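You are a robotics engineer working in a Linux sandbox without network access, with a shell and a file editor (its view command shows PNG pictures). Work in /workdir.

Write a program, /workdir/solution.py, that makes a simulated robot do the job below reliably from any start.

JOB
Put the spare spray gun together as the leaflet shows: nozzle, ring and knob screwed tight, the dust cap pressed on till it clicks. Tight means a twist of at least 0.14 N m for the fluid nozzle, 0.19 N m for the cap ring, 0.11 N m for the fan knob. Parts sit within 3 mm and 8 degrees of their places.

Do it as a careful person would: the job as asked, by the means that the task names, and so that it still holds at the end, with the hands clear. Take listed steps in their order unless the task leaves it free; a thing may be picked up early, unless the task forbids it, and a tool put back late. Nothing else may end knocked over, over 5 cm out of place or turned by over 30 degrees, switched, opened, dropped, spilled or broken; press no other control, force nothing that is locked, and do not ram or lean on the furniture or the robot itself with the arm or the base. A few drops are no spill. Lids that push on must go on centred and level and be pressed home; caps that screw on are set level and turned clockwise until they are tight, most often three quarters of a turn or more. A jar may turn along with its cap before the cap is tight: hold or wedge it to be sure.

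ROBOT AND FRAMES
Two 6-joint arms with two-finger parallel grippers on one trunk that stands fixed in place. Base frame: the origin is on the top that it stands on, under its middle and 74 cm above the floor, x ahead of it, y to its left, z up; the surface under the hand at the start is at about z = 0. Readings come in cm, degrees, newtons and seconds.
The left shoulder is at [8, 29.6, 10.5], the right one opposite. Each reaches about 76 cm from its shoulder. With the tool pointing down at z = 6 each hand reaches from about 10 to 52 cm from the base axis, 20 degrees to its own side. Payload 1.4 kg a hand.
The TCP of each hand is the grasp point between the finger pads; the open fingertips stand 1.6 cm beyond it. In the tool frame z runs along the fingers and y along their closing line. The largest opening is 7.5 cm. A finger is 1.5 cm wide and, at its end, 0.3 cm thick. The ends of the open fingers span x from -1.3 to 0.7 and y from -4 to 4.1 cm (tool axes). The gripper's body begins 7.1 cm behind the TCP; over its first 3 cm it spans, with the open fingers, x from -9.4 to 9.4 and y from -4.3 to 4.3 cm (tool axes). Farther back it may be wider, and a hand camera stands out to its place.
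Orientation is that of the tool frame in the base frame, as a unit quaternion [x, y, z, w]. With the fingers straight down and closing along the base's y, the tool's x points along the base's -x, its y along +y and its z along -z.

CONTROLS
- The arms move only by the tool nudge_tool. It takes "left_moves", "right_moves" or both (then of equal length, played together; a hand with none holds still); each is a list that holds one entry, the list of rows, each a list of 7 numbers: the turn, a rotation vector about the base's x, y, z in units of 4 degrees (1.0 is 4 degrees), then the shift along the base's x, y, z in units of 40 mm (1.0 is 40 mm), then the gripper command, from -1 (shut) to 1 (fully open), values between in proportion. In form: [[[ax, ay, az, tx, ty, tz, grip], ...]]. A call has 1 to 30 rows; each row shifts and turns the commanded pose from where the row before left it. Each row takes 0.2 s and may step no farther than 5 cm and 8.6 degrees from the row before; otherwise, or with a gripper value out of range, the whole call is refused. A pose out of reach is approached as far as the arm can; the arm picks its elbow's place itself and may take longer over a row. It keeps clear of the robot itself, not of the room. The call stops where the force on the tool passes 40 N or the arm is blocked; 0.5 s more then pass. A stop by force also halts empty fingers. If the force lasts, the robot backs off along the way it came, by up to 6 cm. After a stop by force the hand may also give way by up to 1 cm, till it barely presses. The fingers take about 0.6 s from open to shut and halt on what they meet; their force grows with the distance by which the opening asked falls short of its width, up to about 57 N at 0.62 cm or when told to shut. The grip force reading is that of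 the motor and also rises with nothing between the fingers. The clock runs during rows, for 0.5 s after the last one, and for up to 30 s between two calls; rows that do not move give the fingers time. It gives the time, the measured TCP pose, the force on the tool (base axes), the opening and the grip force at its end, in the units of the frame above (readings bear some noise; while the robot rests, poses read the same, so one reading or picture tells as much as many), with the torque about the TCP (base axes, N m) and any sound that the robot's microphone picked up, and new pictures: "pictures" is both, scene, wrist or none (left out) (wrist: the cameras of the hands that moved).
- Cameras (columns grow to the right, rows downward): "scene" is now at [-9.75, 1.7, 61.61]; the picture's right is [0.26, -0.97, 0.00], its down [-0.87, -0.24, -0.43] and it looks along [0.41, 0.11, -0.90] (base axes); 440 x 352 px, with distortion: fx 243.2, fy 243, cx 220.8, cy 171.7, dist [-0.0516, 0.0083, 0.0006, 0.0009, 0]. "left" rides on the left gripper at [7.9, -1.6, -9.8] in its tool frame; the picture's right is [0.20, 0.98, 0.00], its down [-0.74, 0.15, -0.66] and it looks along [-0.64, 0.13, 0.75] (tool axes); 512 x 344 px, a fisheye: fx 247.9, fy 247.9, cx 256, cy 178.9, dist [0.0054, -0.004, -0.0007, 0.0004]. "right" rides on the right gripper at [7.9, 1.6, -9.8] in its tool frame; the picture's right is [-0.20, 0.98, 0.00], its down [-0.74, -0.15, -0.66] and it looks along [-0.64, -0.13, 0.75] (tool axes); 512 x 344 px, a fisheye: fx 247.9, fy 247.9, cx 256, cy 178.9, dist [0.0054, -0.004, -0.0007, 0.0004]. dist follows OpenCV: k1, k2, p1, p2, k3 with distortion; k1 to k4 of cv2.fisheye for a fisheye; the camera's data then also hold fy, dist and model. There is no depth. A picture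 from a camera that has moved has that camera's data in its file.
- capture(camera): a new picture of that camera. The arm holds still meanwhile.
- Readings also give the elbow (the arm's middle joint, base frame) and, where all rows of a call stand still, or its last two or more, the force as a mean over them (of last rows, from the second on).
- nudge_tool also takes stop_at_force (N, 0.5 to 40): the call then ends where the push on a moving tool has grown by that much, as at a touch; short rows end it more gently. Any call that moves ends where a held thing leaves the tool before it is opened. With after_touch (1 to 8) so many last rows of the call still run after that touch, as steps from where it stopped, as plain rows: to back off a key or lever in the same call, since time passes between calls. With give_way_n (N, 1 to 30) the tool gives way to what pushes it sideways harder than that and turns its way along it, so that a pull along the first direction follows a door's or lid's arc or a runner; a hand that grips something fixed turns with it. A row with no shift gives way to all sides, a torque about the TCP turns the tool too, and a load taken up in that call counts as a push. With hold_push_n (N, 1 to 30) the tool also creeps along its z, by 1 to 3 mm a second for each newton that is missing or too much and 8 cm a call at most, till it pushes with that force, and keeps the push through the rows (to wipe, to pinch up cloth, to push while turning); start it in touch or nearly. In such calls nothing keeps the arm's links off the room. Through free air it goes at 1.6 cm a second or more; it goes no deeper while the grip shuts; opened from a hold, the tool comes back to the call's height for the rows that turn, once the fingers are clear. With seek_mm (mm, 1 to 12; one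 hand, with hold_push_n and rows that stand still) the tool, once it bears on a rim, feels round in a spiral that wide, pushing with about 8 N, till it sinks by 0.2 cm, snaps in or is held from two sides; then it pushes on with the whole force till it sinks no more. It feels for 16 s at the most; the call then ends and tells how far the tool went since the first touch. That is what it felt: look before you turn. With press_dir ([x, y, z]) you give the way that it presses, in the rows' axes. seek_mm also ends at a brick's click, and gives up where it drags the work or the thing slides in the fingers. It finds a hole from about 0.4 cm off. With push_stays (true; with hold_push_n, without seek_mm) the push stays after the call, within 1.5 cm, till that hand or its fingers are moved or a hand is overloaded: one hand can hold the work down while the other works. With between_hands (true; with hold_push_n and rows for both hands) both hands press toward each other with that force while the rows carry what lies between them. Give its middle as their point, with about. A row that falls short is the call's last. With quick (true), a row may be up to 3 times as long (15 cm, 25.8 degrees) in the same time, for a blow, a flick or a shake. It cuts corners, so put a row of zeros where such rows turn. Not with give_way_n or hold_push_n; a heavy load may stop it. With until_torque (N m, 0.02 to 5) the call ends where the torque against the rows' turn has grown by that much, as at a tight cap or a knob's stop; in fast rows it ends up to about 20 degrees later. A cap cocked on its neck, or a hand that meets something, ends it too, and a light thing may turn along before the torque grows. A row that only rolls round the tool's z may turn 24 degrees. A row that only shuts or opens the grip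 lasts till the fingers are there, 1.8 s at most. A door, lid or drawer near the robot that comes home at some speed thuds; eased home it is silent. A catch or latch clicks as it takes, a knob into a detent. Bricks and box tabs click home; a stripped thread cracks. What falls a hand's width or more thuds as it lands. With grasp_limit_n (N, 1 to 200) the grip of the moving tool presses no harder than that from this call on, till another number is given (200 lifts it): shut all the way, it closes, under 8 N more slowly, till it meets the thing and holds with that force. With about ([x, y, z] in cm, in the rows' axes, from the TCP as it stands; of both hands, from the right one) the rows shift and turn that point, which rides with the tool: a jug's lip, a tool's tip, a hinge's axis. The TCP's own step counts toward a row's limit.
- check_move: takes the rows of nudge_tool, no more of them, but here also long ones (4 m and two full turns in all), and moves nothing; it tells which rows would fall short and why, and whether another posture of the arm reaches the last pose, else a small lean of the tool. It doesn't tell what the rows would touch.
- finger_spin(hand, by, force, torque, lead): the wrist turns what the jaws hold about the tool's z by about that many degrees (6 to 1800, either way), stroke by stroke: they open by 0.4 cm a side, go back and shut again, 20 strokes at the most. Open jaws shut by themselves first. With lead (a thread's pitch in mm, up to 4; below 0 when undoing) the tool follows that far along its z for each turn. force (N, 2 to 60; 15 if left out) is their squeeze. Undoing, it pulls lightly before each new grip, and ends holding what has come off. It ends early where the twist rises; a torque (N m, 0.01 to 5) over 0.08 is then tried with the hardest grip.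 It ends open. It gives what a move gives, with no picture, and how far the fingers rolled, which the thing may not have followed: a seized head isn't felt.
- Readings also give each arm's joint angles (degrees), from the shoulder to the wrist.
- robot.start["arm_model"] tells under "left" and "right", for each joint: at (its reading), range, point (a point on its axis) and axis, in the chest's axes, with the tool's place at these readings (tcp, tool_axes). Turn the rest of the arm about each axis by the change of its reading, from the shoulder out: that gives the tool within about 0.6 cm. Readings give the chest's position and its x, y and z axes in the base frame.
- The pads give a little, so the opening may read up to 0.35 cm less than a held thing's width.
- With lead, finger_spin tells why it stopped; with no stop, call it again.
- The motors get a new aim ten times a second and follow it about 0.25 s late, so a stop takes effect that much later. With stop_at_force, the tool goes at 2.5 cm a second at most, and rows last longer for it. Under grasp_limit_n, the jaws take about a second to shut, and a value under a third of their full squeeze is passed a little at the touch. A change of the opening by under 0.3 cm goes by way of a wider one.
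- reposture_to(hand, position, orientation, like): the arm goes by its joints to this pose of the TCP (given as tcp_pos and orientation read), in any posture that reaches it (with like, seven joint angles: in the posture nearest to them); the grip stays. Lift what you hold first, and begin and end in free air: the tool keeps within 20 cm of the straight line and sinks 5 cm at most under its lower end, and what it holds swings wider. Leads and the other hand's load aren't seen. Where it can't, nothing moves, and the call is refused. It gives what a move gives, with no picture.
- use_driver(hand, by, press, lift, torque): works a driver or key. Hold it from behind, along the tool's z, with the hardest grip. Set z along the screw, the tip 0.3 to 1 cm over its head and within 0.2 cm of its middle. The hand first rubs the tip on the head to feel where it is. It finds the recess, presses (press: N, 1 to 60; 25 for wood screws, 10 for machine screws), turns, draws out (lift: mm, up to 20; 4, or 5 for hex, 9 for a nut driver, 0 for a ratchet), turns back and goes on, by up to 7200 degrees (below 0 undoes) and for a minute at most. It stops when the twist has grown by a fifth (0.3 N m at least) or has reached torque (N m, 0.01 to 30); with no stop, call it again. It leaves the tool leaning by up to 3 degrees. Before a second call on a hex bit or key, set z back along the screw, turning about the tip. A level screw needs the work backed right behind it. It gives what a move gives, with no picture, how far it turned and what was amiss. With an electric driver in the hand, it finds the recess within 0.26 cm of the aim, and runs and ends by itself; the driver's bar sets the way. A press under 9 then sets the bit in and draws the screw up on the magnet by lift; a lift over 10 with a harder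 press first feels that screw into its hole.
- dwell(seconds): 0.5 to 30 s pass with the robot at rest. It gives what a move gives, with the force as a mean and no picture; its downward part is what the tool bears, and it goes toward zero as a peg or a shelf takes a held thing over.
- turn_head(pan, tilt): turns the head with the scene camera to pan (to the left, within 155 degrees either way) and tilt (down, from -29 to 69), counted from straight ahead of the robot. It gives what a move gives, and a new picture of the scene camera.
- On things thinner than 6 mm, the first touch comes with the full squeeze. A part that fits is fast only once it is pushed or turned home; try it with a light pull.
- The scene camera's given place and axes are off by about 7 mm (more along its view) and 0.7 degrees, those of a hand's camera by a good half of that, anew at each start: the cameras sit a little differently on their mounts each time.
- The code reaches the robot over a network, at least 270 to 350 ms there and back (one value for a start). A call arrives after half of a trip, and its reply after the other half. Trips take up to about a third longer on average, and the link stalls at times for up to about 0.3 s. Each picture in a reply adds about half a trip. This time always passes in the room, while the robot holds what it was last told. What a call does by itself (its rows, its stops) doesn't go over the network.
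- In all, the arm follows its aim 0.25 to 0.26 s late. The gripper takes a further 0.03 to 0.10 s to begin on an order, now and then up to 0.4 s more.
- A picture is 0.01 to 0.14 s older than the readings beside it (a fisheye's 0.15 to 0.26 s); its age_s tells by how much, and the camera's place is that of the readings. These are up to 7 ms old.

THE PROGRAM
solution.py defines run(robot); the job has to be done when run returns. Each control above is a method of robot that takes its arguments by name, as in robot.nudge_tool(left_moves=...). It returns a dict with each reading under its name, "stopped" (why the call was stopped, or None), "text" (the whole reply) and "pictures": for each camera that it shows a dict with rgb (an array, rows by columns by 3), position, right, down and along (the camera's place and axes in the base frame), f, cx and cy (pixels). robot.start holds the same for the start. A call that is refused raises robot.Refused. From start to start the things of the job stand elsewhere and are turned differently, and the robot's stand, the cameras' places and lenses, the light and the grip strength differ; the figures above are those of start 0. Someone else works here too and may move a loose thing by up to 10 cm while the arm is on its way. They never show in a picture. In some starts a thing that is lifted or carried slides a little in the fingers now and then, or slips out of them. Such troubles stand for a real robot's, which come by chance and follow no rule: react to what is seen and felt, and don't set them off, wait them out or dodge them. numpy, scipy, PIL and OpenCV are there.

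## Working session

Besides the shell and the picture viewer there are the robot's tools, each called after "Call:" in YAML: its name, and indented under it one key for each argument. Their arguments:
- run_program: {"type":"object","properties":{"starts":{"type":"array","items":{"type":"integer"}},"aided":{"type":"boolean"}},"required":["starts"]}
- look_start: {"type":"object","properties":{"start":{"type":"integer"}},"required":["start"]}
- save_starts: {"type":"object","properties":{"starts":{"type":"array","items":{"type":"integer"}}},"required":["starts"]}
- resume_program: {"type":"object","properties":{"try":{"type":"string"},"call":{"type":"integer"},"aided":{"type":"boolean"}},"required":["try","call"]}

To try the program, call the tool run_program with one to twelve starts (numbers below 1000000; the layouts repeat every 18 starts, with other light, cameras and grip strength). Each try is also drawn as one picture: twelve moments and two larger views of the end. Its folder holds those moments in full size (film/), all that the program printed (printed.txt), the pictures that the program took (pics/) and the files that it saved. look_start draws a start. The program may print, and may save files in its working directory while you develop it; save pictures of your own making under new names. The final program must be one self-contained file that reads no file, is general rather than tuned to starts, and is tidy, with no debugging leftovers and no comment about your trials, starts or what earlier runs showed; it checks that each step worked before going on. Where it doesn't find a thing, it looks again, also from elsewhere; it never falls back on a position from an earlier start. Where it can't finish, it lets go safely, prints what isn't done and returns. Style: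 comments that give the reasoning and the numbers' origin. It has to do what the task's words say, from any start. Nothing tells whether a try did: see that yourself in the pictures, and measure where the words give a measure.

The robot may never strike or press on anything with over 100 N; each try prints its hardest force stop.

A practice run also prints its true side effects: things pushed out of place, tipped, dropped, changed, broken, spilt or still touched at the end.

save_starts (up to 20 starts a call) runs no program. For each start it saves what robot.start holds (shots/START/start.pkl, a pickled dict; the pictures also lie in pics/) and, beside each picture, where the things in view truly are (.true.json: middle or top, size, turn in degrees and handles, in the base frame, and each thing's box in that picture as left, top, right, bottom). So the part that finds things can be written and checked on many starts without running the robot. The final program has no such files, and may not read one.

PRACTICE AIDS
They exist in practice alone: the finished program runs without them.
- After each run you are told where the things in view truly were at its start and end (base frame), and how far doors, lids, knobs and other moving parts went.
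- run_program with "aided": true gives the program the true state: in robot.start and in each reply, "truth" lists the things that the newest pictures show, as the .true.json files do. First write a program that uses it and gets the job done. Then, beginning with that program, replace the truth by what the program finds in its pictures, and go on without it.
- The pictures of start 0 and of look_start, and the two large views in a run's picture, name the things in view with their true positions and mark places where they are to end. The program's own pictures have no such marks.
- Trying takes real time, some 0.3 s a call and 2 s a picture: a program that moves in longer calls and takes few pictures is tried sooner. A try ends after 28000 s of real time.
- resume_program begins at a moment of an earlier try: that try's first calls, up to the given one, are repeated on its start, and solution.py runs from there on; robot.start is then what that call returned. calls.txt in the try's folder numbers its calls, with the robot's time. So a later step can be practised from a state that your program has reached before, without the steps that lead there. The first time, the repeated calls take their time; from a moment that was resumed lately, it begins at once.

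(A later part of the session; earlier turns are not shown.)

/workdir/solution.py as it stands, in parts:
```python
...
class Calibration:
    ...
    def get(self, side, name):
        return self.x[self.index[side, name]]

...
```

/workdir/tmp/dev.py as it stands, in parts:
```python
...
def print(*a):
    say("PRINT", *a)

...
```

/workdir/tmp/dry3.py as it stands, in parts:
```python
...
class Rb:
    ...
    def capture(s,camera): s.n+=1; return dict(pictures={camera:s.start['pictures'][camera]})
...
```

Call:
run_program:
  starts: [100,101,102,103,104,105,106,107,108,109,110,111]

```text
start 100: the program ran to its end; ended at 1127 s after 487 calls; force stops 0; side effects: none; picture: runs/024_start100/film.png
truly, at the start (base frame, cm): air baffle middle [16.5, 4.4, 2.2], turned -81.0 degrees; air cap middle [26.0, -29.0, 1.8], turned 40.0 degrees; fluid nozzle middle [35.0, -25.4, 1.1], turned -128.0 degrees; cap ring middle [37.7, -7.0, 1.4], turned 74.0 degrees; dust cap middle [50.1, -23.6, 1.7], turned -51.0 degrees; fan knob middle [30.1, -1.3, 1.1], turned -44.0 degrees; painted swatch middle [21.6, 51.3, 0.9], turned -20.0 degrees; leaflet middle [54.4, 0.4, 13.3], turned -51.0 degrees; peg board middle [17.0, 1.4, 1.2], turned -81.0 degrees
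truly, at the end (base frame, cm): air baffle middle [29.3, -14.5, 15.6], turned -115.0 degrees; cap ring middle [29.3, -14.5, 15.4], turned 97.0 degrees; dust cap middle [29.3, -14.5, 18.6], turned -45.0 degrees; fan knob middle [34.0, -19.2, 13.1], turned -52.0 degrees; painted swatch middle [21.6, 51.3, 0.9], turned -20.0 degrees
the air baffle is on
the nozzle seal is on
the fingers closed to 2.1 cm on the fluid nozzle
the fluid nozzle is on
the air cap is on
the cap ring is on
the dust cap is on
the fan knob is on
the gun is put together

start 101: the program ran to its end; ended at 1267 s after 492 calls; force stops 0; side effects: none; picture: runs/024_start101/film.png
truly, at the start (base frame, cm): air baffle middle [33.5, 18.1, 2.2], turned -83.0 degrees; nozzle seal middle [34.2, 12.0, 2.0], turned -83.0 degrees; air cap middle [14.7, 7.0, 1.8], turned -77.0 degrees; fluid nozzle middle [17.5, -5.9, 1.1], turned 20.0 degrees; cap ring middle [27.4, -21.5, 1.4], turned 104.0 degrees; fan knob middle [16.6, -23.2, 1.1], turned 137.0 degrees; peg board middle [33.9, 15.2, 1.2], turned -83.0 degrees; leaflet middle [56.5, 7.9, 13.3], turned -94.0 degrees; sealed lacquer tin middle [65.5, -49.0, 3.9], turned -130.0 degrees; painted swatch middle [66.5, 56.0, 0.9], turned -65.0 degrees
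truly, at the end (base frame, cm): cap ring middle [25.5, 4.0, 15.4], turned -173.0 degrees; dust cap middle [25.5, 4.0, 18.6], turned -6.0 degrees; fan knob middle [12.9, -24.0, 1.2], turned 145.0 degrees; peg board middle [33.8, 15.2, 1.2], turned -83.0 degrees; leaflet middle [56.5, 7.9, 13.3], turned -94.0 degrees
the air baffle is on
the nozzle seal is on
the fluid nozzle is on
the air cap is on
the cap ring is on
the dust cap is on
the left arm stopped in row 19 (left hand): the held thing left the tool; the commanded pose is now the measured one
the fan knob slipped out of the fingers
the fan knob seems to lie where no hand can grip it
the fan knob seems to lie where no hand can grip it
the fan knob seems to lie where no hand can grip it
the fan knob seems to lie where no hand can grip it
the fan knob seems to lie where no hand can grip it
the fan knob seems to lie where no hand can grip it
the fan knob seems to lie where no hand can grip it
the fan knob seems to lie where no hand can grip it
the fan knob seems to lie where no hand can grip it
the fan knob seems to lie where no hand can grip it
the fan knob seems to lie where no hand can grip it
the fan knob seems to lie where no hand can grip it
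the fan knob seems to lie where no hand can grip it
the fan knob seems to lie where no hand can grip it
the fan knob seems to lie where no hand can grip it
not done: fan knob

start 102: the program ran to its end; ended at 1071 s after 430 calls; force stops 0; side effects: none; picture: runs/024_start102/film.png
truly, at the start (base frame, cm): air baffle middle [36.0, 33.8, 2.2], turned -87.0 degrees; nozzle seal middle [36.3, 27.6, 2.0], turned -87.0 degrees; air cap middle [10.7, -14.8, 1.8], turned 115.0 degrees; fluid nozzle middle [26.0, 4.3, 1.1], turned 13.0 degrees; cap ring middle [9.5, -5.0, 1.4], turned -133.0 degrees; dust cap middle [16.7, 11.2, 1.7], turned 97.0 degrees; fan knob middle [31.4, 0.5, 1.1], turned -40.0 degrees; peg board middle [36.2, 30.8, 1.2], turned -87.0 degrees; leaflet middle [61.3, 6.4, 13.3], turned -72.0 degrees; sealed lacquer tin middle [70.5, -39.0, 3.9], turned -130.0 degrees
truly, at the end (base frame, cm): cap ring middle [30.5, 14.0, 15.4], turned 19.0 degrees; dust cap middle [30.5, 14.0, 18.6], turned 176.0 degrees; fan knob middle [30.5, 7.4, 13.1], turned -76.0 degrees; peg board middle [36.1, 30.8, 1.2], turned -87.0 degrees
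the air baffle is on
the nozzle seal is on
the fluid nozzle is on
the air cap is on
the cap ring is on
the dust cap is on
the fan knob is on
the gun is put together

start 103: the program ran to its end; ended at 1052 s after 421 calls; force stops 0; side effects: none; picture: runs/024_start103/film.png
truly, at the start (base frame, cm): air baffle middle [18.7, 22.6, 2.2], turned -101.0 degrees; nozzle seal middle [17.6, 16.5, 2.0], turned -101.0 degrees; air cap middle [37.4, 18.0, 1.8], turned -176.0 degrees; fluid nozzle middle [34.9, 29.4, 1.1], turned 41.0 degrees; cap ring middle [13.9, -1.5, 1.4], turned 165.0 degrees; dust cap middle [21.8, -30.5, 1.7], turned 150.0 degrees; fan knob middle [22.0, 3.4, 1.1], turned -123.0 degrees; leaflet middle [58.9, 20.4, 13.3], turned -82.0 degrees; peg board middle [18.2, 19.7, 1.2], turned -101.0 degrees; sealed lacquer tin middle [70.5, -44.0, 3.9], turned -130.0 degrees
truly, at the end (base frame, cm): cap ring middle [30.5, 9.0, 15.4], turned -131.0 degrees; dust cap middle [30.5, 9.0, 18.6], turned -73.0 degrees; fan knob middle [30.5, 2.4, 13.1], turned -100.0 degrees; peg board middle [18.2, 19.7, 1.2], turned -101.0 degrees; leaflet middle [58.9, 20.4, 13.3], turned -82.0 degrees
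the air baffle is on
the nozzle seal is on
the fluid nozzle is on
the air cap is on
the cap ring is not where it was seen
the cap ring is on
the dust cap is on
the fan knob is on
the gun is put together

start 104: the program ran to its end; ended at 1060 s after 437 calls; force stops 0; side effects: none; picture: runs/024_start104/film.png
truly, at the start (base frame, cm): air baffle middle [21.2, 38.1, 2.2], turned -122.0 degrees; air cap middle [31.8, -24.9, 1.8], turned -149.0 degrees; fluid nozzle middle [21.6, 2.9, 1.1], turned 97.0 degrees; cap ring middle [14.7, -4.7, 1.4], turned 160.0 degrees; dust cap middle [33.9, 7.8, 1.7], turned 91.0 degrees; fan knob middle [28.5, 28.4, 1.1], turned -122.0 degrees; leaflet middle [53.5, 22.7, 13.3], turned -88.0 degrees; peg board middle [19.6, 35.6, 1.2], turned -122.0 degrees; sealed lacquer tin middle [65.5, -39.0, 3.9], turned -130.0 degrees
truly, at the end (base frame, cm): cap ring middle [25.5, 14.0, 15.4], turned -134.0 degrees; dust cap middle [25.5, 14.0, 18.6], turned 34.0 degrees; fan knob middle [25.5, 7.4, 13.1], turned -160.0 degrees; peg board middle [19.5, 35.6, 1.2], turned -122.0 degrees; leaflet middle [53.5, 22.7, 13.3], turned -88.0 degrees
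the air baffle is on
the nozzle seal is on
something holds the left hand back
the fluid nozzle is on
the air cap is on
the cap ring is on
the dust cap is on
the fan knob is on
the gun is put together

start 105: the program ran to its end; ended at 1011 s after 414 calls; force stops 0; side effects: none; picture: runs/024_start105/film.png
truly, at the start (base frame, cm): air baffle middle [16.9, 21.7, 2.2], turned -66.0 degrees; air cap middle [27.3, -13.9, 1.8], turned -136.0 degrees; fluid nozzle middle [37.2, 34.5, 1.1], turned 14.0 degrees; cap ring middle [28.7, -26.6, 1.4], turned -143.0 degrees; dust cap middle [18.9, 3.1, 1.7], turned 70.0 degrees; fan knob middle [36.3, -12.6, 1.1], turned -99.0 degrees; peg board middle [18.1, 18.9, 1.2], turned -66.0 degrees; leaflet middle [56.6, -3.9, 13.3], turned -92.0 degrees; sealed lacquer tin middle [65.5, -49.0, 3.9], turned -130.0 degrees; painted swatch middle [66.5, 56.0, 0.9], turned -65.0 degrees
truly, at the end (base frame, cm): air baffle middle [25.5, 4.1, 15.6], turned 180.0 degrees; air cap middle [25.5, 4.0, 17.8], turned -92.0 degrees; fluid nozzle middle [25.5, 4.0, 17.5], turned -49.0 degrees; cap ring middle [25.5, 4.0, 15.4], turned -81.0 degrees; dust cap middle [25.5, 4.0, 18.6], turned 141.0 degrees; fan knob middle [25.5, -2.6, 13.1], turned -60.0 degrees; peg board middle [18.1, 18.9, 1.2], turned -66.0 degrees
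the air baffle is on
the nozzle seal is on
the fluid nozzle is on
the air cap is on
the cap ring is on
the dust cap is on
the fan knob is on
the gun is put together

start 106: the program ran to its end; ended at 977 s after 399 calls; force stops 0; side effects: none; picture: runs/024_start106/film.png
truly, at the start (base frame, cm): air baffle middle [31.3, 46.8, 2.2], turned -89.0 degrees; nozzle seal middle [31.4, 40.6, 2.0], turned -89.0 degrees; air cap middle [25.3, 3.4, 1.8], turned 55.0 degrees; fluid nozzle middle [22.3, 30.3, 1.1], turned -130.0 degrees; cap ring middle [21.3, -15.4, 1.4], turned -179.0 degrees; dust cap middle [37.6, 9.6, 1.7], turned 38.0 degrees; fan knob middle [45.8, 6.6, 1.1], turned 12.0 degrees; leaflet middle [57.1, 31.9, 13.3], turned -93.0 degrees; peg board middle [31.4, 43.8, 1.2], turned -89.0 degrees; sealed lacquer tin middle [70.5, -34.0, 3.9], turned -130.0 degrees
truly, at the end (base frame, cm): cap ring middle [30.5, 19.0, 15.4], turned -128.0 degrees; dust cap middle [30.5, 19.0, 18.6], turned 18.0 degrees; fan knob middle [30.5, 12.4, 13.1], turned 24.0 degrees; peg board middle [31.4, 43.8, 1.2], turned -90.0 degrees; leaflet middle [57.1, 31.9, 13.3], turned -93.0 degrees
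the air baffle is on
the nozzle seal is on
the fluid nozzle is on
the air cap is not where it was seen
the air cap is on
the cap ring is on
the dust cap is on
the fan knob is on
the gun is put together

start 107: the program ran to its end; ended at 1092 s after 460 calls; force stops 0; side effects: none; picture: runs/024_start107/film.png
truly, at the start (base frame, cm): air baffle middle [14.4, -6.9, 2.2], turned -69.0 degrees; nozzle seal middle [16.6, -12.7, 2.0], turned -69.0 degrees; fluid nozzle middle [48.0, -14.3, 1.1], turned -151.0 degrees; cap ring middle [43.6, -34.7, 1.4], turned -113.0 degrees; dust cap middle [52.1, -35.9, 1.7], turned 129.0 degrees; fan knob middle [35.0, -32.5, 1.1], turned 115.0 degrees; painted swatch middle [28.6, 44.2, 0.9], turned -20.0 degrees; peg board middle [15.5, -9.7, 1.2], turned -69.0 degrees; leaflet middle [60.3, 0.2, 13.3], turned -51.0 degrees
truly, at the end (base frame, cm): fluid nozzle middle [36.4, -21.6, 17.5], turned -159.0 degrees; cap ring middle [36.4, -21.6, 15.4], turned -175.0 degrees; dust cap middle [36.4, -21.6, 18.6], turned 142.0 degrees; fan knob middle [41.1, -26.2, 13.1], turned 167.0 degrees; painted swatch middle [28.6, 44.2, 0.9], turned -20.0 degrees; peg board middle [15.5, -9.7, 1.2], turned -69.0 degrees
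the air baffle is on
the nozzle seal is on
the fluid nozzle is on
the air cap is on
the cap ring is on
the dust cap is on
the fan knob is on
the gun is put together

start 108: the program ran to its end; ended at 1191 s after 468 calls; force stops 0; side effects: none; picture: runs/024_start108/film.png
truly, at the start (base frame, cm): air baffle middle [27.6, 42.6, 2.2], turned -83.0 degrees; nozzle seal middle [28.4, 36.5, 2.0], turned -83.0 degrees; air cap middle [13.0, 15.7, 1.8], turned -116.0 degrees; fluid nozzle middle [39.0, 17.0, 1.1], turned -32.0 degrees; cap ring middle [38.8, -16.4, 1.4], turned 117.0 degrees; dust cap middle [34.2, 3.5, 1.7], turned 67.0 degrees; fan knob middle [25.4, 5.2, 1.1], turned -107.0 degrees; leaflet middle [58.6, 31.2, 13.3], turned -83.0 degrees; peg board middle [28.0, 39.6, 1.2], turned -83.0 degrees; sealed lacquer tin middle [70.5, -34.0, 3.9], turned -130.0 degrees
truly, at the end (base frame, cm): cap ring middle [30.5, 19.0, 15.4], turned 152.0 degrees; dust cap middle [30.5, 19.0, 18.6], turned 5.0 degrees; fan knob middle [30.5, 12.4, 13.1], turned -96.0 degrees; peg board middle [27.9, 39.6, 1.2], turned -82.0 degrees; leaflet middle [58.6, 31.2, 13.3], turned -83.0 degrees
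the air baffle is on
the nozzle seal is on
there is less room round the fluid nozzle than it seemed
the fingers closed to 2.0 cm on the fluid nozzle
the fluid nozzle is on
the air cap is on
the cap ring is on
the dust cap is on
the fan knob is on
the gun is put together

start 109: the program ran to its end; ended at 944 s after 393 calls; force stops 0; side effects: none; picture: runs/024_start109/film.png
truly, at the start (base frame, cm): air baffle middle [29.5, 30.0, 2.2], turned -59.0 degrees; nozzle seal middle [32.8, 24.7, 2.0], turned -59.0 degrees; air cap middle [27.6, -23.4, 1.8], turned -117.0 degrees; fluid nozzle middle [21.2, 32.0, 1.1], turned 136.0 degrees; cap ring middle [41.8, 4.2, 1.4], turned -16.0 degrees; dust cap middle [11.6, -11.5, 1.7], turned 149.0 degrees; fan knob middle [44.7, 22.4, 1.1], turned -168.0 degrees; peg board middle [31.1, 27.4, 1.2], turned -59.0 degrees; leaflet middle [61.0, 13.1, 13.3], turned -87.0 degrees; sealed lacquer tin middle [70.5, -44.0, 3.9], turned -130.0 degrees
truly, at the end (base frame, cm): cap ring middle [30.5, 9.0, 15.4], turned 63.0 degrees; dust cap middle [30.5, 9.0, 18.6], turned -159.0 degrees; fan knob middle [30.5, 2.4, 13.1], turned 136.0 degrees; peg board middle [31.1, 27.4, 1.2], turned -59.0 degrees; leaflet middle [61.0, 13.1, 13.3], turned -87.0 degrees
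the air baffle is on
the nozzle seal is on
the fluid nozzle is on
the air cap is on
the cap ring is on
the dust cap is on
the fan knob is on
the gun is put together

start 110: the program ran to its end; ended at 1030 s after 410 calls; force stops 0; side effects: none; picture: runs/024_start110/film.png
truly, at the start (base frame, cm): air baffle middle [26.6, 21.1, 2.2], turned -90.0 degrees; nozzle seal middle [26.6, 14.9, 2.0], turned -90.0 degrees; air cap middle [20.2, 6.2, 1.8], turned 96.0 degrees; fluid nozzle middle [40.3, 1.3, 1.1], turned 143.0 degrees; cap ring middle [35.7, -15.1, 1.4], turned -46.0 degrees; dust cap middle [42.0, -33.6, 1.7], turned 75.0 degrees; fan knob middle [40.2, 11.3, 1.1], turned -102.0 degrees; peg board middle [26.6, 18.1, 1.2], turned -90.0 degrees; leaflet middle [61.2, -6.1, 13.3], turned -104.0 degrees; sealed lacquer tin middle [70.5, -49.0, 3.9], turned -130.0 degrees; painted swatch middle [71.5, 56.0, 0.9], turned -65.0 degrees
truly, at the end (base frame, cm): air baffle middle [30.5, 4.1, 15.6], turned -81.0 degrees; air cap middle [30.5, 4.0, 17.8], turned 81.0 degrees; fluid nozzle middle [30.5, 4.0, 17.5], turned 51.0 degrees; cap ring middle [30.5, 4.0, 15.4], turned -13.0 degrees; dust cap middle [30.5, 4.0, 18.6], turned 131.0 degrees; fan knob middle [30.5, -2.6, 13.1], turned -145.0 degrees; peg board middle [26.6, 18.1, 1.2], turned -90.0 degrees
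the air baffle is on
the nozzle seal is on
the fluid nozzle is on
the air cap is on
the cap ring is on
the dust cap is on
the fan knob is on
the gun is put together

start 111: the program ran to its end; ended at 1254 s after 548 calls; force stops 0; side effects: none; picture: runs/024_start111/film.png
truly, at the start (base frame, cm): air baffle middle [12.3, -2.6, 2.2], turned -29.0 degrees; nozzle seal middle [17.8, -5.6, 2.0], turned -29.0 degrees; air cap middle [32.7, -5.4, 1.8], turned -88.0 degrees; fluid nozzle middle [10.7, 5.4, 1.1], turned 166.0 degrees; cap ring middle [23.9, -31.1, 1.4], turned -168.0 degrees; dust cap middle [36.9, -29.8, 1.7], turned -42.0 degrees; fan knob middle [39.6, -24.7, 1.1], turned 21.0 degrees; painted swatch middle [21.6, 51.3, 0.9], turned -20.0 degrees; leaflet middle [51.6, 1.2, 13.3], turned -41.0 degrees; peg board middle [15.0, -4.1, 1.2], turned -29.0 degrees
truly, at the end (base frame, cm): air cap middle [29.3, -14.5, 17.8], turned -47.0 degrees; cap ring middle [29.3, -14.5, 15.4], turned -121.0 degrees; dust cap middle [29.3, -14.5, 18.6], turned -42.0 degrees; fan knob middle [34.0, -19.2, 13.1], turned 8.0 degrees; painted swatch middle [21.6, 51.3, 0.9], turned -20.0 degrees
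the air baffle is on
the nozzle seal is on
the fluid nozzle is on
the air cap is on
the cap ring is on
the dust cap is on
the fan knob is on
the gun is put together
```

```bash
cd /workdir; cmp solution.py tmp/final_a.py && echo same; ls runs/024_start110 runs/024_start110/film; ls runs/024_start110/pics | wc -l; ls runs/024_start110/pics | tail -50 | tr '\n' ' '; echo; sed -n 1,5p runs/024_start110/calls.txt | cut -c1-250
```

```text
same
runs/024_start110:
calls.txt
film
film.png
pics
printed.txt
solution.py

runs/024_start110/film:
00_0s.png
01_39s.png
02_78s.png
03_114s.png
04_169s.png
05_241s.png
06_307s.png
07_441s.png
08_617s.png
09_769s.png
10_901s.png
11_1030s.png
158
249_right.json 249_right.png 254_right.json 254_right.png 267_right.json 267_right.png 270_right.json 270_right.png 272_right.json 272_right.png 315_right.json 315_right.png 317_right.json 317_right.png 319_right.json 319_right.png 321_right.json 321_right.png 326_right.json 326_right.png 329_right.json 329_right.png 331_right.json 331_right.png 343_right.json 343_right.png 345_right.json 345_right.png 347_right.json 347_right.png 358_right.json 358_right.png 360_right.json 360_right.png 362_right.json 362_right.png 369_right.json 369_right.png 372_right.json 372_right.png 374_right.json 374_right.png 381_right.json 381_right.png 383_right.json 383_right.png 385_right.json 385_right.png 463_right.json 463_right.png 
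1 6.2 s nudge_tool
2 9.9 s nudge_tool
3 10.2 s capture
4 14.5 s nudge_tool
5 14.8 s capture
```

View /workdir/runs/024_start110/film.png

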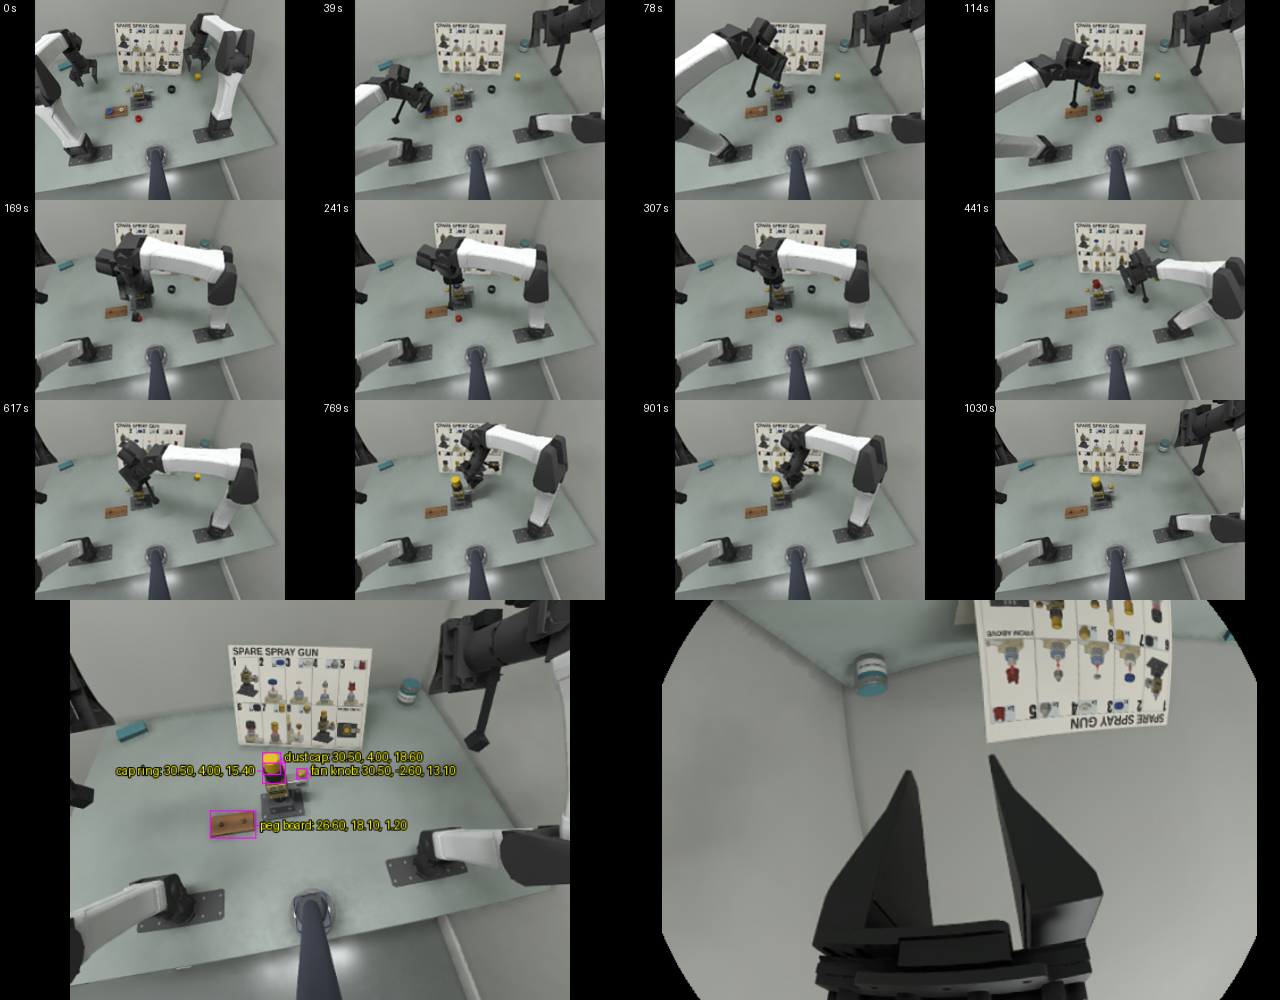

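View /workdir/runs/024_start101/film.png

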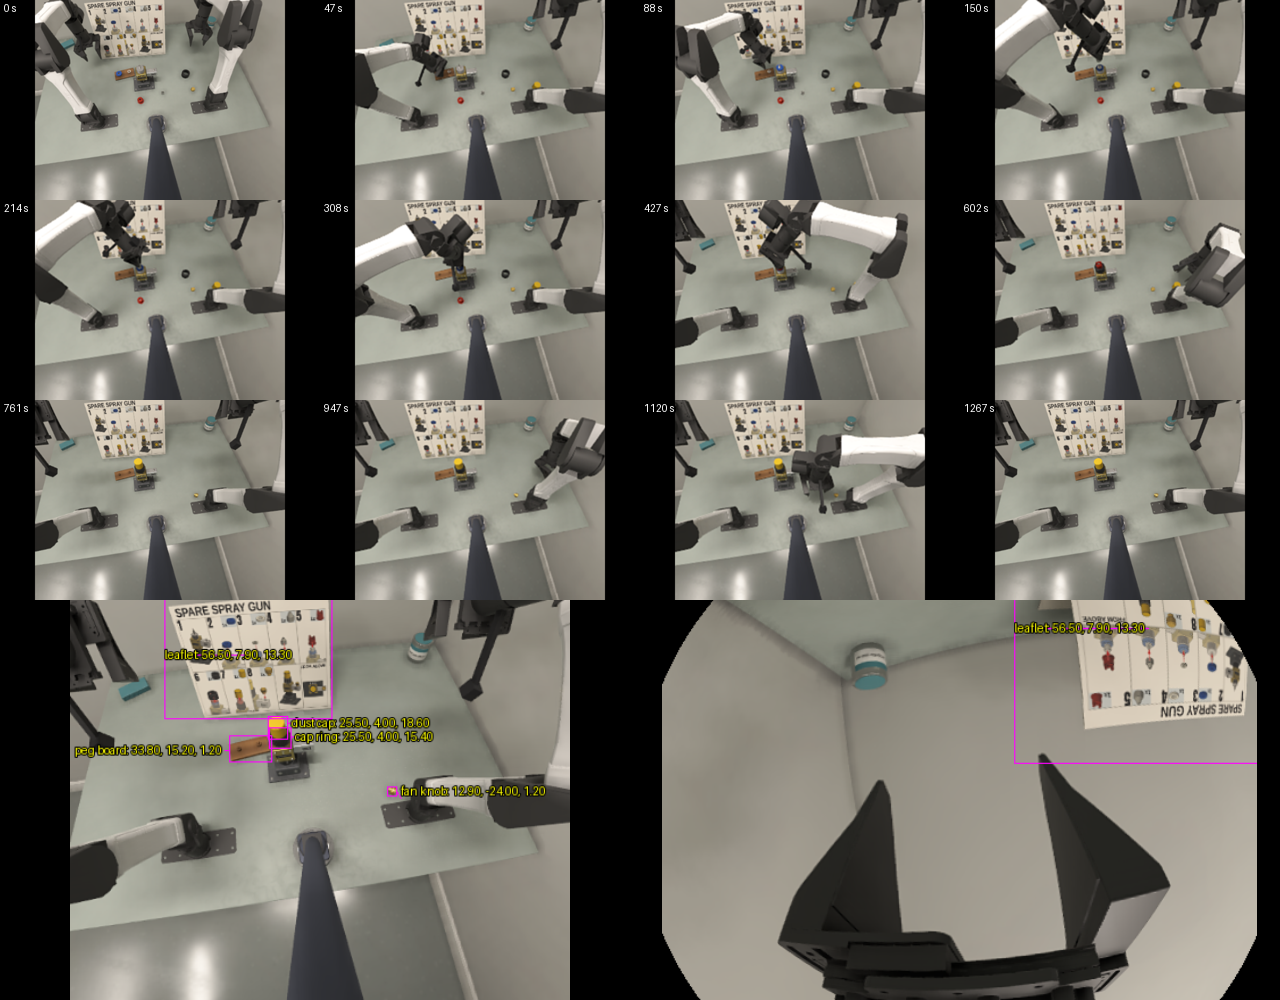

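```bash
cd /workdir; python - <<'EOF'
import cv2,numpy as np
r='runs/024_start110/pics/'
ims=[]
for n in (254,272,315,317,319,321,326,329,331,343,345,347):
    im=cv2.imread(r+f'{n}_right.png'); im=cv2.resize(im[0:260,126:386],None,fx=1.25,fy=1.25); cv2.putText(im,str(n),(4,18),0,.6,(255,0,255),2); ims.append(im)
cv2.imwrite('tmp/a.png',np.vstack([np.hstack(ims[i:i+4]) for i in (0,4,8)]))
EOF
sed -n 312,356p runs/024_start110/calls.txt | tr '\n' ';'
```

```text
312 708.8 s nudge_tool;313 709.1 s capture;314 711.0 s nudge_tool;315 711.4 s capture;316 712.8 s nudge_tool;317 714.1 s nudge_tool;318 715.4 s nudge_tool;319 717.6 s nudge_tool;320 719.3 s nudge_tool;321 721.0 s nudge_tool;322 721.4 s capture;323 727.6 s nudge_tool;324 728.0 s capture;325 730.3 s nudge_tool;326 730.9 s capture;327 732.6 s nudge_tool;328 734.4 s nudge_tool;329 736.3 s nudge_tool;330 737.3 s nudge_tool;331 738.8 s nudge_tool;332 740.4 s nudge_tool;333 740.8 s capture;334 747.1 s nudge_tool;335 747.5 s capture;336 749.4 s nudge_tool;337 749.7 s capture;338 751.2 s nudge_tool;339 752.5 s nudge_tool;340 753.8 s nudge_tool;341 755.8 s nudge_tool;342 764.3 s nudge_tool;343 768.7 s nudge_tool;344 770.6 s nudge_tool;345 777.4 s nudge_tool;346 781.9 s nudge_tool;347 783.8 s nudge_tool;348 789.9 s nudge_tool;349 794.7 s nudge_tool;350 796.6 s nudge_tool;351 804.6 s nudge_tool;352 809.3 s nudge_tool;353 811.2 s nudge_tool;354 817.6 s nudge_tool;355 822.5 s nudge_tool;356 824.4 s nudge_tool;
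```

View /workdir/tmp/a.png

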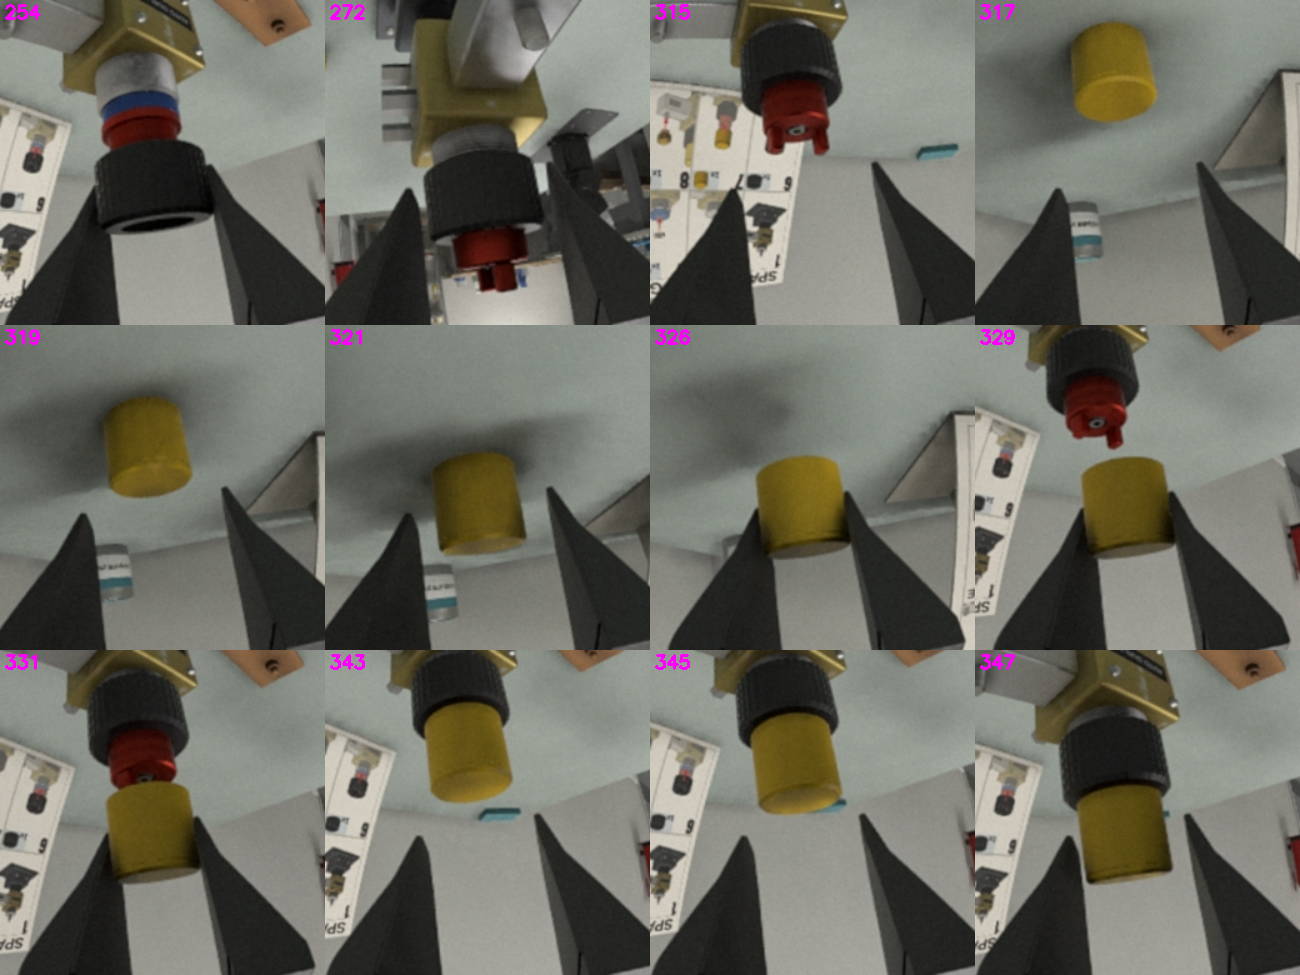

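```bash
cd /workdir; awk '{printf "%s:%s(%.1f) ", $1, substr($4,1,1), $2-p; p=$2}' runs/024_start110/calls.txt | tr ' ' '\n' | sed -n 268,312p | tr '\n' ' '; echo; grep -n capture runs/024_start110/calls.txt | awk -F: '{print $1}' | tail -24 | tr '\n' ' '; echo; ls runs/024_start110/pics/*.png | tail -24 | sed 's/.*\///; s/_right.png//' | tr '\n' ' '; echo; cat tmp/v.py | head -40; cat runs/024_start110/pics/329_right.json
```

```text
268:n(1.4) 269:n(2.3) 270:c(0.3) 271:n(8.2) 272:c(0.3) 273:n(1.9) 274:c(0.3) 275:n(1.9) 276:c(0.3) 277:n(1.5) 278:n(1.9) 279:n(1.6) 280:n(1.7) 281:c(0.3) 282:n(5.9) 283:c(0.3) 284:n(2.1) 285:c(0.3) 286:n(1.6) 287:n(1.8) 288:n(1.9) 289:n(1.8) 290:n(6.5) 291:n(1.9) 292:n(1.8) 293:n(1.9) 294:n(1.0) 295:n(1.4) 296:n(1.9) 297:c(0.3) 298:n(2.5) 299:c(0.3) 300:n(2.1) 301:c(0.4) 302:n(1.5) 303:n(1.6) 304:n(1.5) 305:n(1.4) 306:n(1.4) 307:n(1.3) 308:n(1.9) 309:n(1.9) 310:n(7.4) 311:c(0.3) 312:n(1.9) 
214 227 229 231 270 272 274 276 281 283 285 297 299 301 311 313 315 322 324 326 333 335 337 409 
254 267 270 272 315 317 319 321 326 329 331 343 345 347 358 360 362 369 372 374 381 383 385 463 
import sys,json,pickle,glob,os
sys.path.insert(0,'/workdir/tmp')
from crop import crop,sheet
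_src=''.join(open(f).read() for f in sorted(glob.glob('/workdir/src/[a-y]_*.py')))
exec(compile(_src,'/workdir/tmp/_all.py','exec'))
open('/workdir/tmp/_all.py','w').write(_src)
np.set_printoptions(precision=2,suppress=True,linewidth=170)
def load(path):
    path=path.replace('.png','')
    d=json.load(open(path+'.json')); d['rgb']=cv2.imread(path+'.png')[...,::-1].copy()
    p=Picture(d); p.name=path; return p
def start(s): return pickle.load(open(f'/workdir/shots/{s}/start.pkl','rb'))
def draw(pic,sets,sc=3,box=None,label=None,margin=15):
    """sets: list of (pixels,color bgr)"""
    allp=np.vstack([s[0] for s in sets]+[np.zeros((0,2))])
    if box is None:
        if len(allp)==0: box=(0,0,*pic.size.astype(int))
        else:
            lo=np.maximum(allp.min(0)-margin,0).astype(int); hi=np.minimum(allp.max(0)+margin,pic.size).astype(int); box=(*lo,*hi)
    x0,y0,x1,y1=box
    im=cv2.resize(np.clip(pic.rgb,0,255).astype(np.uint8)[y0:y1,x0:x1,::-1],None,fx=sc,fy=sc,interpolation=cv2.INTER_CUBIC)
    for px,col in sets:
        for u,v in px:
            cv2.circle(im,(int(((u-x0+.5)*sc-.5)*16),int(((v-y0+.5)*sc-.5)*16)),12 if sc>2 else 8,col,-1,cv2.LINE_AA,4)
    if pic.fisheye: im=im[::-1,::-1].copy()
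    if label: cv2.putText(im,label,(3,12),0,0.4,(0,255,255),1)
    return im
def loadlog(run):
    L=pickle.load(open(f'/workdir/runs/{run}/log.pkl','rb'))
    for r in [L['start']]+[c[2] for c in L['calls']]:
        for v in r['pictures'].values(): v['rgb']=cv2.imdecode(v['rgb'],cv2.IMREAD_UNCHANGED)
    return L
COLS=[(200,60,0),(0,0,220),(0,150,0),(160,0,160),(0,150,200),(80,80,80)]
def plot(series,title='',size=(260,200),lim=None):
    im=np.full((size[1],size[0],3),255,np.uint8); A=np.vstack([np.c_[x,y] for x,y in series])
    lo,hi=(A.min(0),A.max(0)) if lim is None else map(np.array,lim); pad=(hi-lo)*.06+1e-6; lo=lo-pad; hi=hi+pad
    f=lambda p:((np.array(p,float)-lo)/(hi-lo)*size*(1,-1)+(0,size[1])).astype(int)
    for k in (0,1):
        st=10**np.floor(np.log10((hi-lo)[k]/2.5)); st*=5 if (hi-lo)[k]/st>15 else 2 if (hi-lo)[k]/st>8 else 1
        for t in np.arange(np.ceil(lo[k]/st)*st,hi[k],st):
{"position": [21.02, -5.11, 26.92], "right": [-0.711, 0.6905, 0.133], "down": [0.1973, 0.0145, 0.9802], "along": [0.6749, 0.7233, -0.1465], "f": 247.9, "cx": 256.0, "cy": 178.9, "fy": 247.9, "dist": [0.0054, -0.004, -0.0007, 0.0004], "model": "fisheye", "age_s": 0.21}
```

```bash
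cd /workdir; cat > tmp/probe.py <<'EOF'
def run(robot):
    for cam in ("right", "left", "scene"):
        t = robot.capture(camera=cam).get("truth") or []
        t = t["things"] if isinstance(t, dict) else t
        print(cam, [(x["name"], x["centre"], x["yaw"], x["tilt"]) for x in t if x["name"] in ("air cap", "dust cap", "fan knob")])
EOF
cp tmp/probe.py solution.py
```

```text
(no output)
```

Call:
resume_program:
  try: "024_start110"
  call: 289
  aided: true

```text
start 110: the program ran to its end; ended at 666 s after 3 calls; force stops 0; side effects: gun cover is still touched; picture: runs/025_start110/film.png
truly, at the start (base frame, cm): air baffle middle [26.6, 21.1, 2.2], turned -90.0 degrees; nozzle seal middle [26.6, 14.9, 2.0], turned -90.0 degrees; air cap middle [20.2, 6.2, 1.8], turned 96.0 degrees; fluid nozzle middle [40.3, 1.3, 1.1], turned 143.0 degrees; cap ring middle [35.7, -15.1, 1.4], turned -46.0 degrees; dust cap middle [42.0, -33.6, 1.7], turned 75.0 degrees; fan knob middle [40.2, 11.3, 1.1], turned -102.0 degrees; peg board middle [26.6, 18.1, 1.2], turned -90.0 degrees; leaflet middle [61.2, -6.1, 13.3], turned -104.0 degrees; sealed lacquer tin middle [70.5, -49.0, 3.9], turned -130.0 degrees; painted swatch middle [71.5, 56.0, 0.9], turned -65.0 degrees
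truly, at the end (base frame, cm): air cap middle [30.5, 4.0, 17.8], turned 88.0 degrees; cap ring middle [30.5, 4.0, 15.4], turned -13.0 degrees; dust cap middle [30.7, 4.0, 20.2], turned 131.0 degrees; fan knob middle [40.2, 11.3, 1.1], turned -102.0 degrees; peg board middle [26.6, 18.1, 1.2], turned -90.0 degrees; leaflet middle [61.2, -6.1, 13.3], turned -104.0 degrees
right [('air cap', [30.5, 4.0, 17.8], 88.0, 1), ('dust cap', [30.7, 4.0, 20.2], 131.0, 0), ('fan knob', [40.2, 11.3, 1.1], -102.0, 0)]
left [('air cap', [30.5, 4.0, 17.8], 88.0, 1), ('dust cap', [30.7, 4.0, 20.2], 131.0, 0), ('fan knob', [40.2, 11.3, 1.1], -102.0, 0)]
scene [('air cap', [30.5, 4.0, 17.8], 88.0, 1), ('dust cap', [30.7, 4.0, 20.2], 131.0, 0), ('fan knob', [40.2, 11.3, 1.1], -102.0, 0)]
```

Call:
resume_program:
  try: "024_start110"
  call: 290
  aided: true

```text
start 110: the program ran to its end; ended at 673 s after 3 calls; force stops 0; side effects: gun cover is still touched; picture: runs/026_start110/film.png
truly, at the start (base frame, cm): air baffle middle [26.6, 21.1, 2.2], turned -90.0 degrees; nozzle seal middle [26.6, 14.9, 2.0], turned -90.0 degrees; air cap middle [20.2, 6.2, 1.8], turned 96.0 degrees; fluid nozzle middle [40.3, 1.3, 1.1], turned 143.0 degrees; cap ring middle [35.7, -15.1, 1.4], turned -46.0 degrees; dust cap middle [42.0, -33.6, 1.7], turned 75.0 degrees; fan knob middle [40.2, 11.3, 1.1], turned -102.0 degrees; peg board middle [26.6, 18.1, 1.2], turned -90.0 degrees; leaflet middle [61.2, -6.1, 13.3], turned -104.0 degrees; sealed lacquer tin middle [70.5, -49.0, 3.9], turned -130.0 degrees; painted swatch middle [71.5, 56.0, 0.9], turned -65.0 degrees
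truly, at the end (base frame, cm): air cap middle [30.5, 4.0, 17.8], turned 83.0 degrees; cap ring middle [30.5, 4.0, 15.4], turned -13.0 degrees; dust cap middle [30.6, 4.0, 19.8], turned 131.0 degrees; fan knob middle [40.2, 11.3, 1.1], turned -102.0 degrees; peg board middle [26.6, 18.1, 1.2], turned -90.0 degrees; leaflet middle [61.2, -6.1, 13.3], turned -104.0 degrees
right [('air cap', [30.5, 4.0, 17.8], 85.0, 1), ('dust cap', [30.6, 4.0, 19.8], 131.0, 1), ('fan knob', [40.2, 11.3, 1.1], -102.0, 0)]
left [('air cap', [30.5, 4.0, 17.8], 84.0, 1), ('dust cap', [30.6, 4.0, 19.8], 131.0, 1), ('fan knob', [40.2, 11.3, 1.1], -102.0, 0)]
scene [('air cap', [30.5, 4.0, 17.8], 83.0, 1), ('dust cap', [30.6, 4.0, 19.8], 131.0, 1), ('fan knob', [40.2, 11.3, 1.1], -102.0, 0)]
```

Call:
resume_program:
  try: "024_start110"
  call: 285
  aided: true

```text
start 110: the program ran to its end; ended at 660 s after 3 calls; force stops 0; side effects: gun cover is still touched; picture: runs/027_start110/film.png
truly, at the start (base frame, cm): air baffle middle [26.6, 21.1, 2.2], turned -90.0 degrees; nozzle seal middle [26.6, 14.9, 2.0], turned -90.0 degrees; air cap middle [20.2, 6.2, 1.8], turned 96.0 degrees; fluid nozzle middle [40.3, 1.3, 1.1], turned 143.0 degrees; cap ring middle [35.7, -15.1, 1.4], turned -46.0 degrees; dust cap middle [42.0, -33.6, 1.7], turned 75.0 degrees; fan knob middle [40.2, 11.3, 1.1], turned -102.0 degrees; peg board middle [26.6, 18.1, 1.2], turned -90.0 degrees; leaflet middle [61.2, -6.1, 13.3], turned -104.0 degrees; sealed lacquer tin middle [70.5, -49.0, 3.9], turned -130.0 degrees; painted swatch middle [71.5, 56.0, 0.9], turned -65.0 degrees
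truly, at the end (base frame, cm): air cap middle [30.5, 4.0, 17.8], turned 88.0 degrees; fluid nozzle middle [30.5, 4.0, 17.5], turned 51.0 degrees; cap ring middle [30.5, 4.0, 15.4], turned -13.0 degrees; dust cap middle [30.6, 4.1, 21.3], turned 131.0 degrees; fan knob middle [40.2, 11.3, 1.1], turned -102.0 degrees; peg board middle [26.6, 18.1, 1.2], turned -90.0 degrees; leaflet middle [61.2, -6.1, 13.3], turned -104.0 degrees
right [('air cap', [30.5, 4.0, 17.8], 88.0, 0), ('dust cap', [30.6, 4.1, 21.3], 131.0, 1), ('fan knob', [40.2, 11.3, 1.1], -102.0, 0)]
left [('air cap', [30.5, 4.0, 17.8], 88.0, 0), ('dust cap', [30.6, 4.1, 21.3], 131.0, 1), ('fan knob', [40.2, 11.3, 1.1], -102.0, 0)]
scene [('air cap', [30.5, 4.0, 17.8], 88.0, 0), ('dust cap', [30.6, 4.1, 21.3], 131.0, 1), ('fan knob', [40.2, 11.3, 1.1], -102.0, 0)]
```

```bash
cd /workdir; cp tmp/final_a.py solution.py
```

```text
(no output)
```

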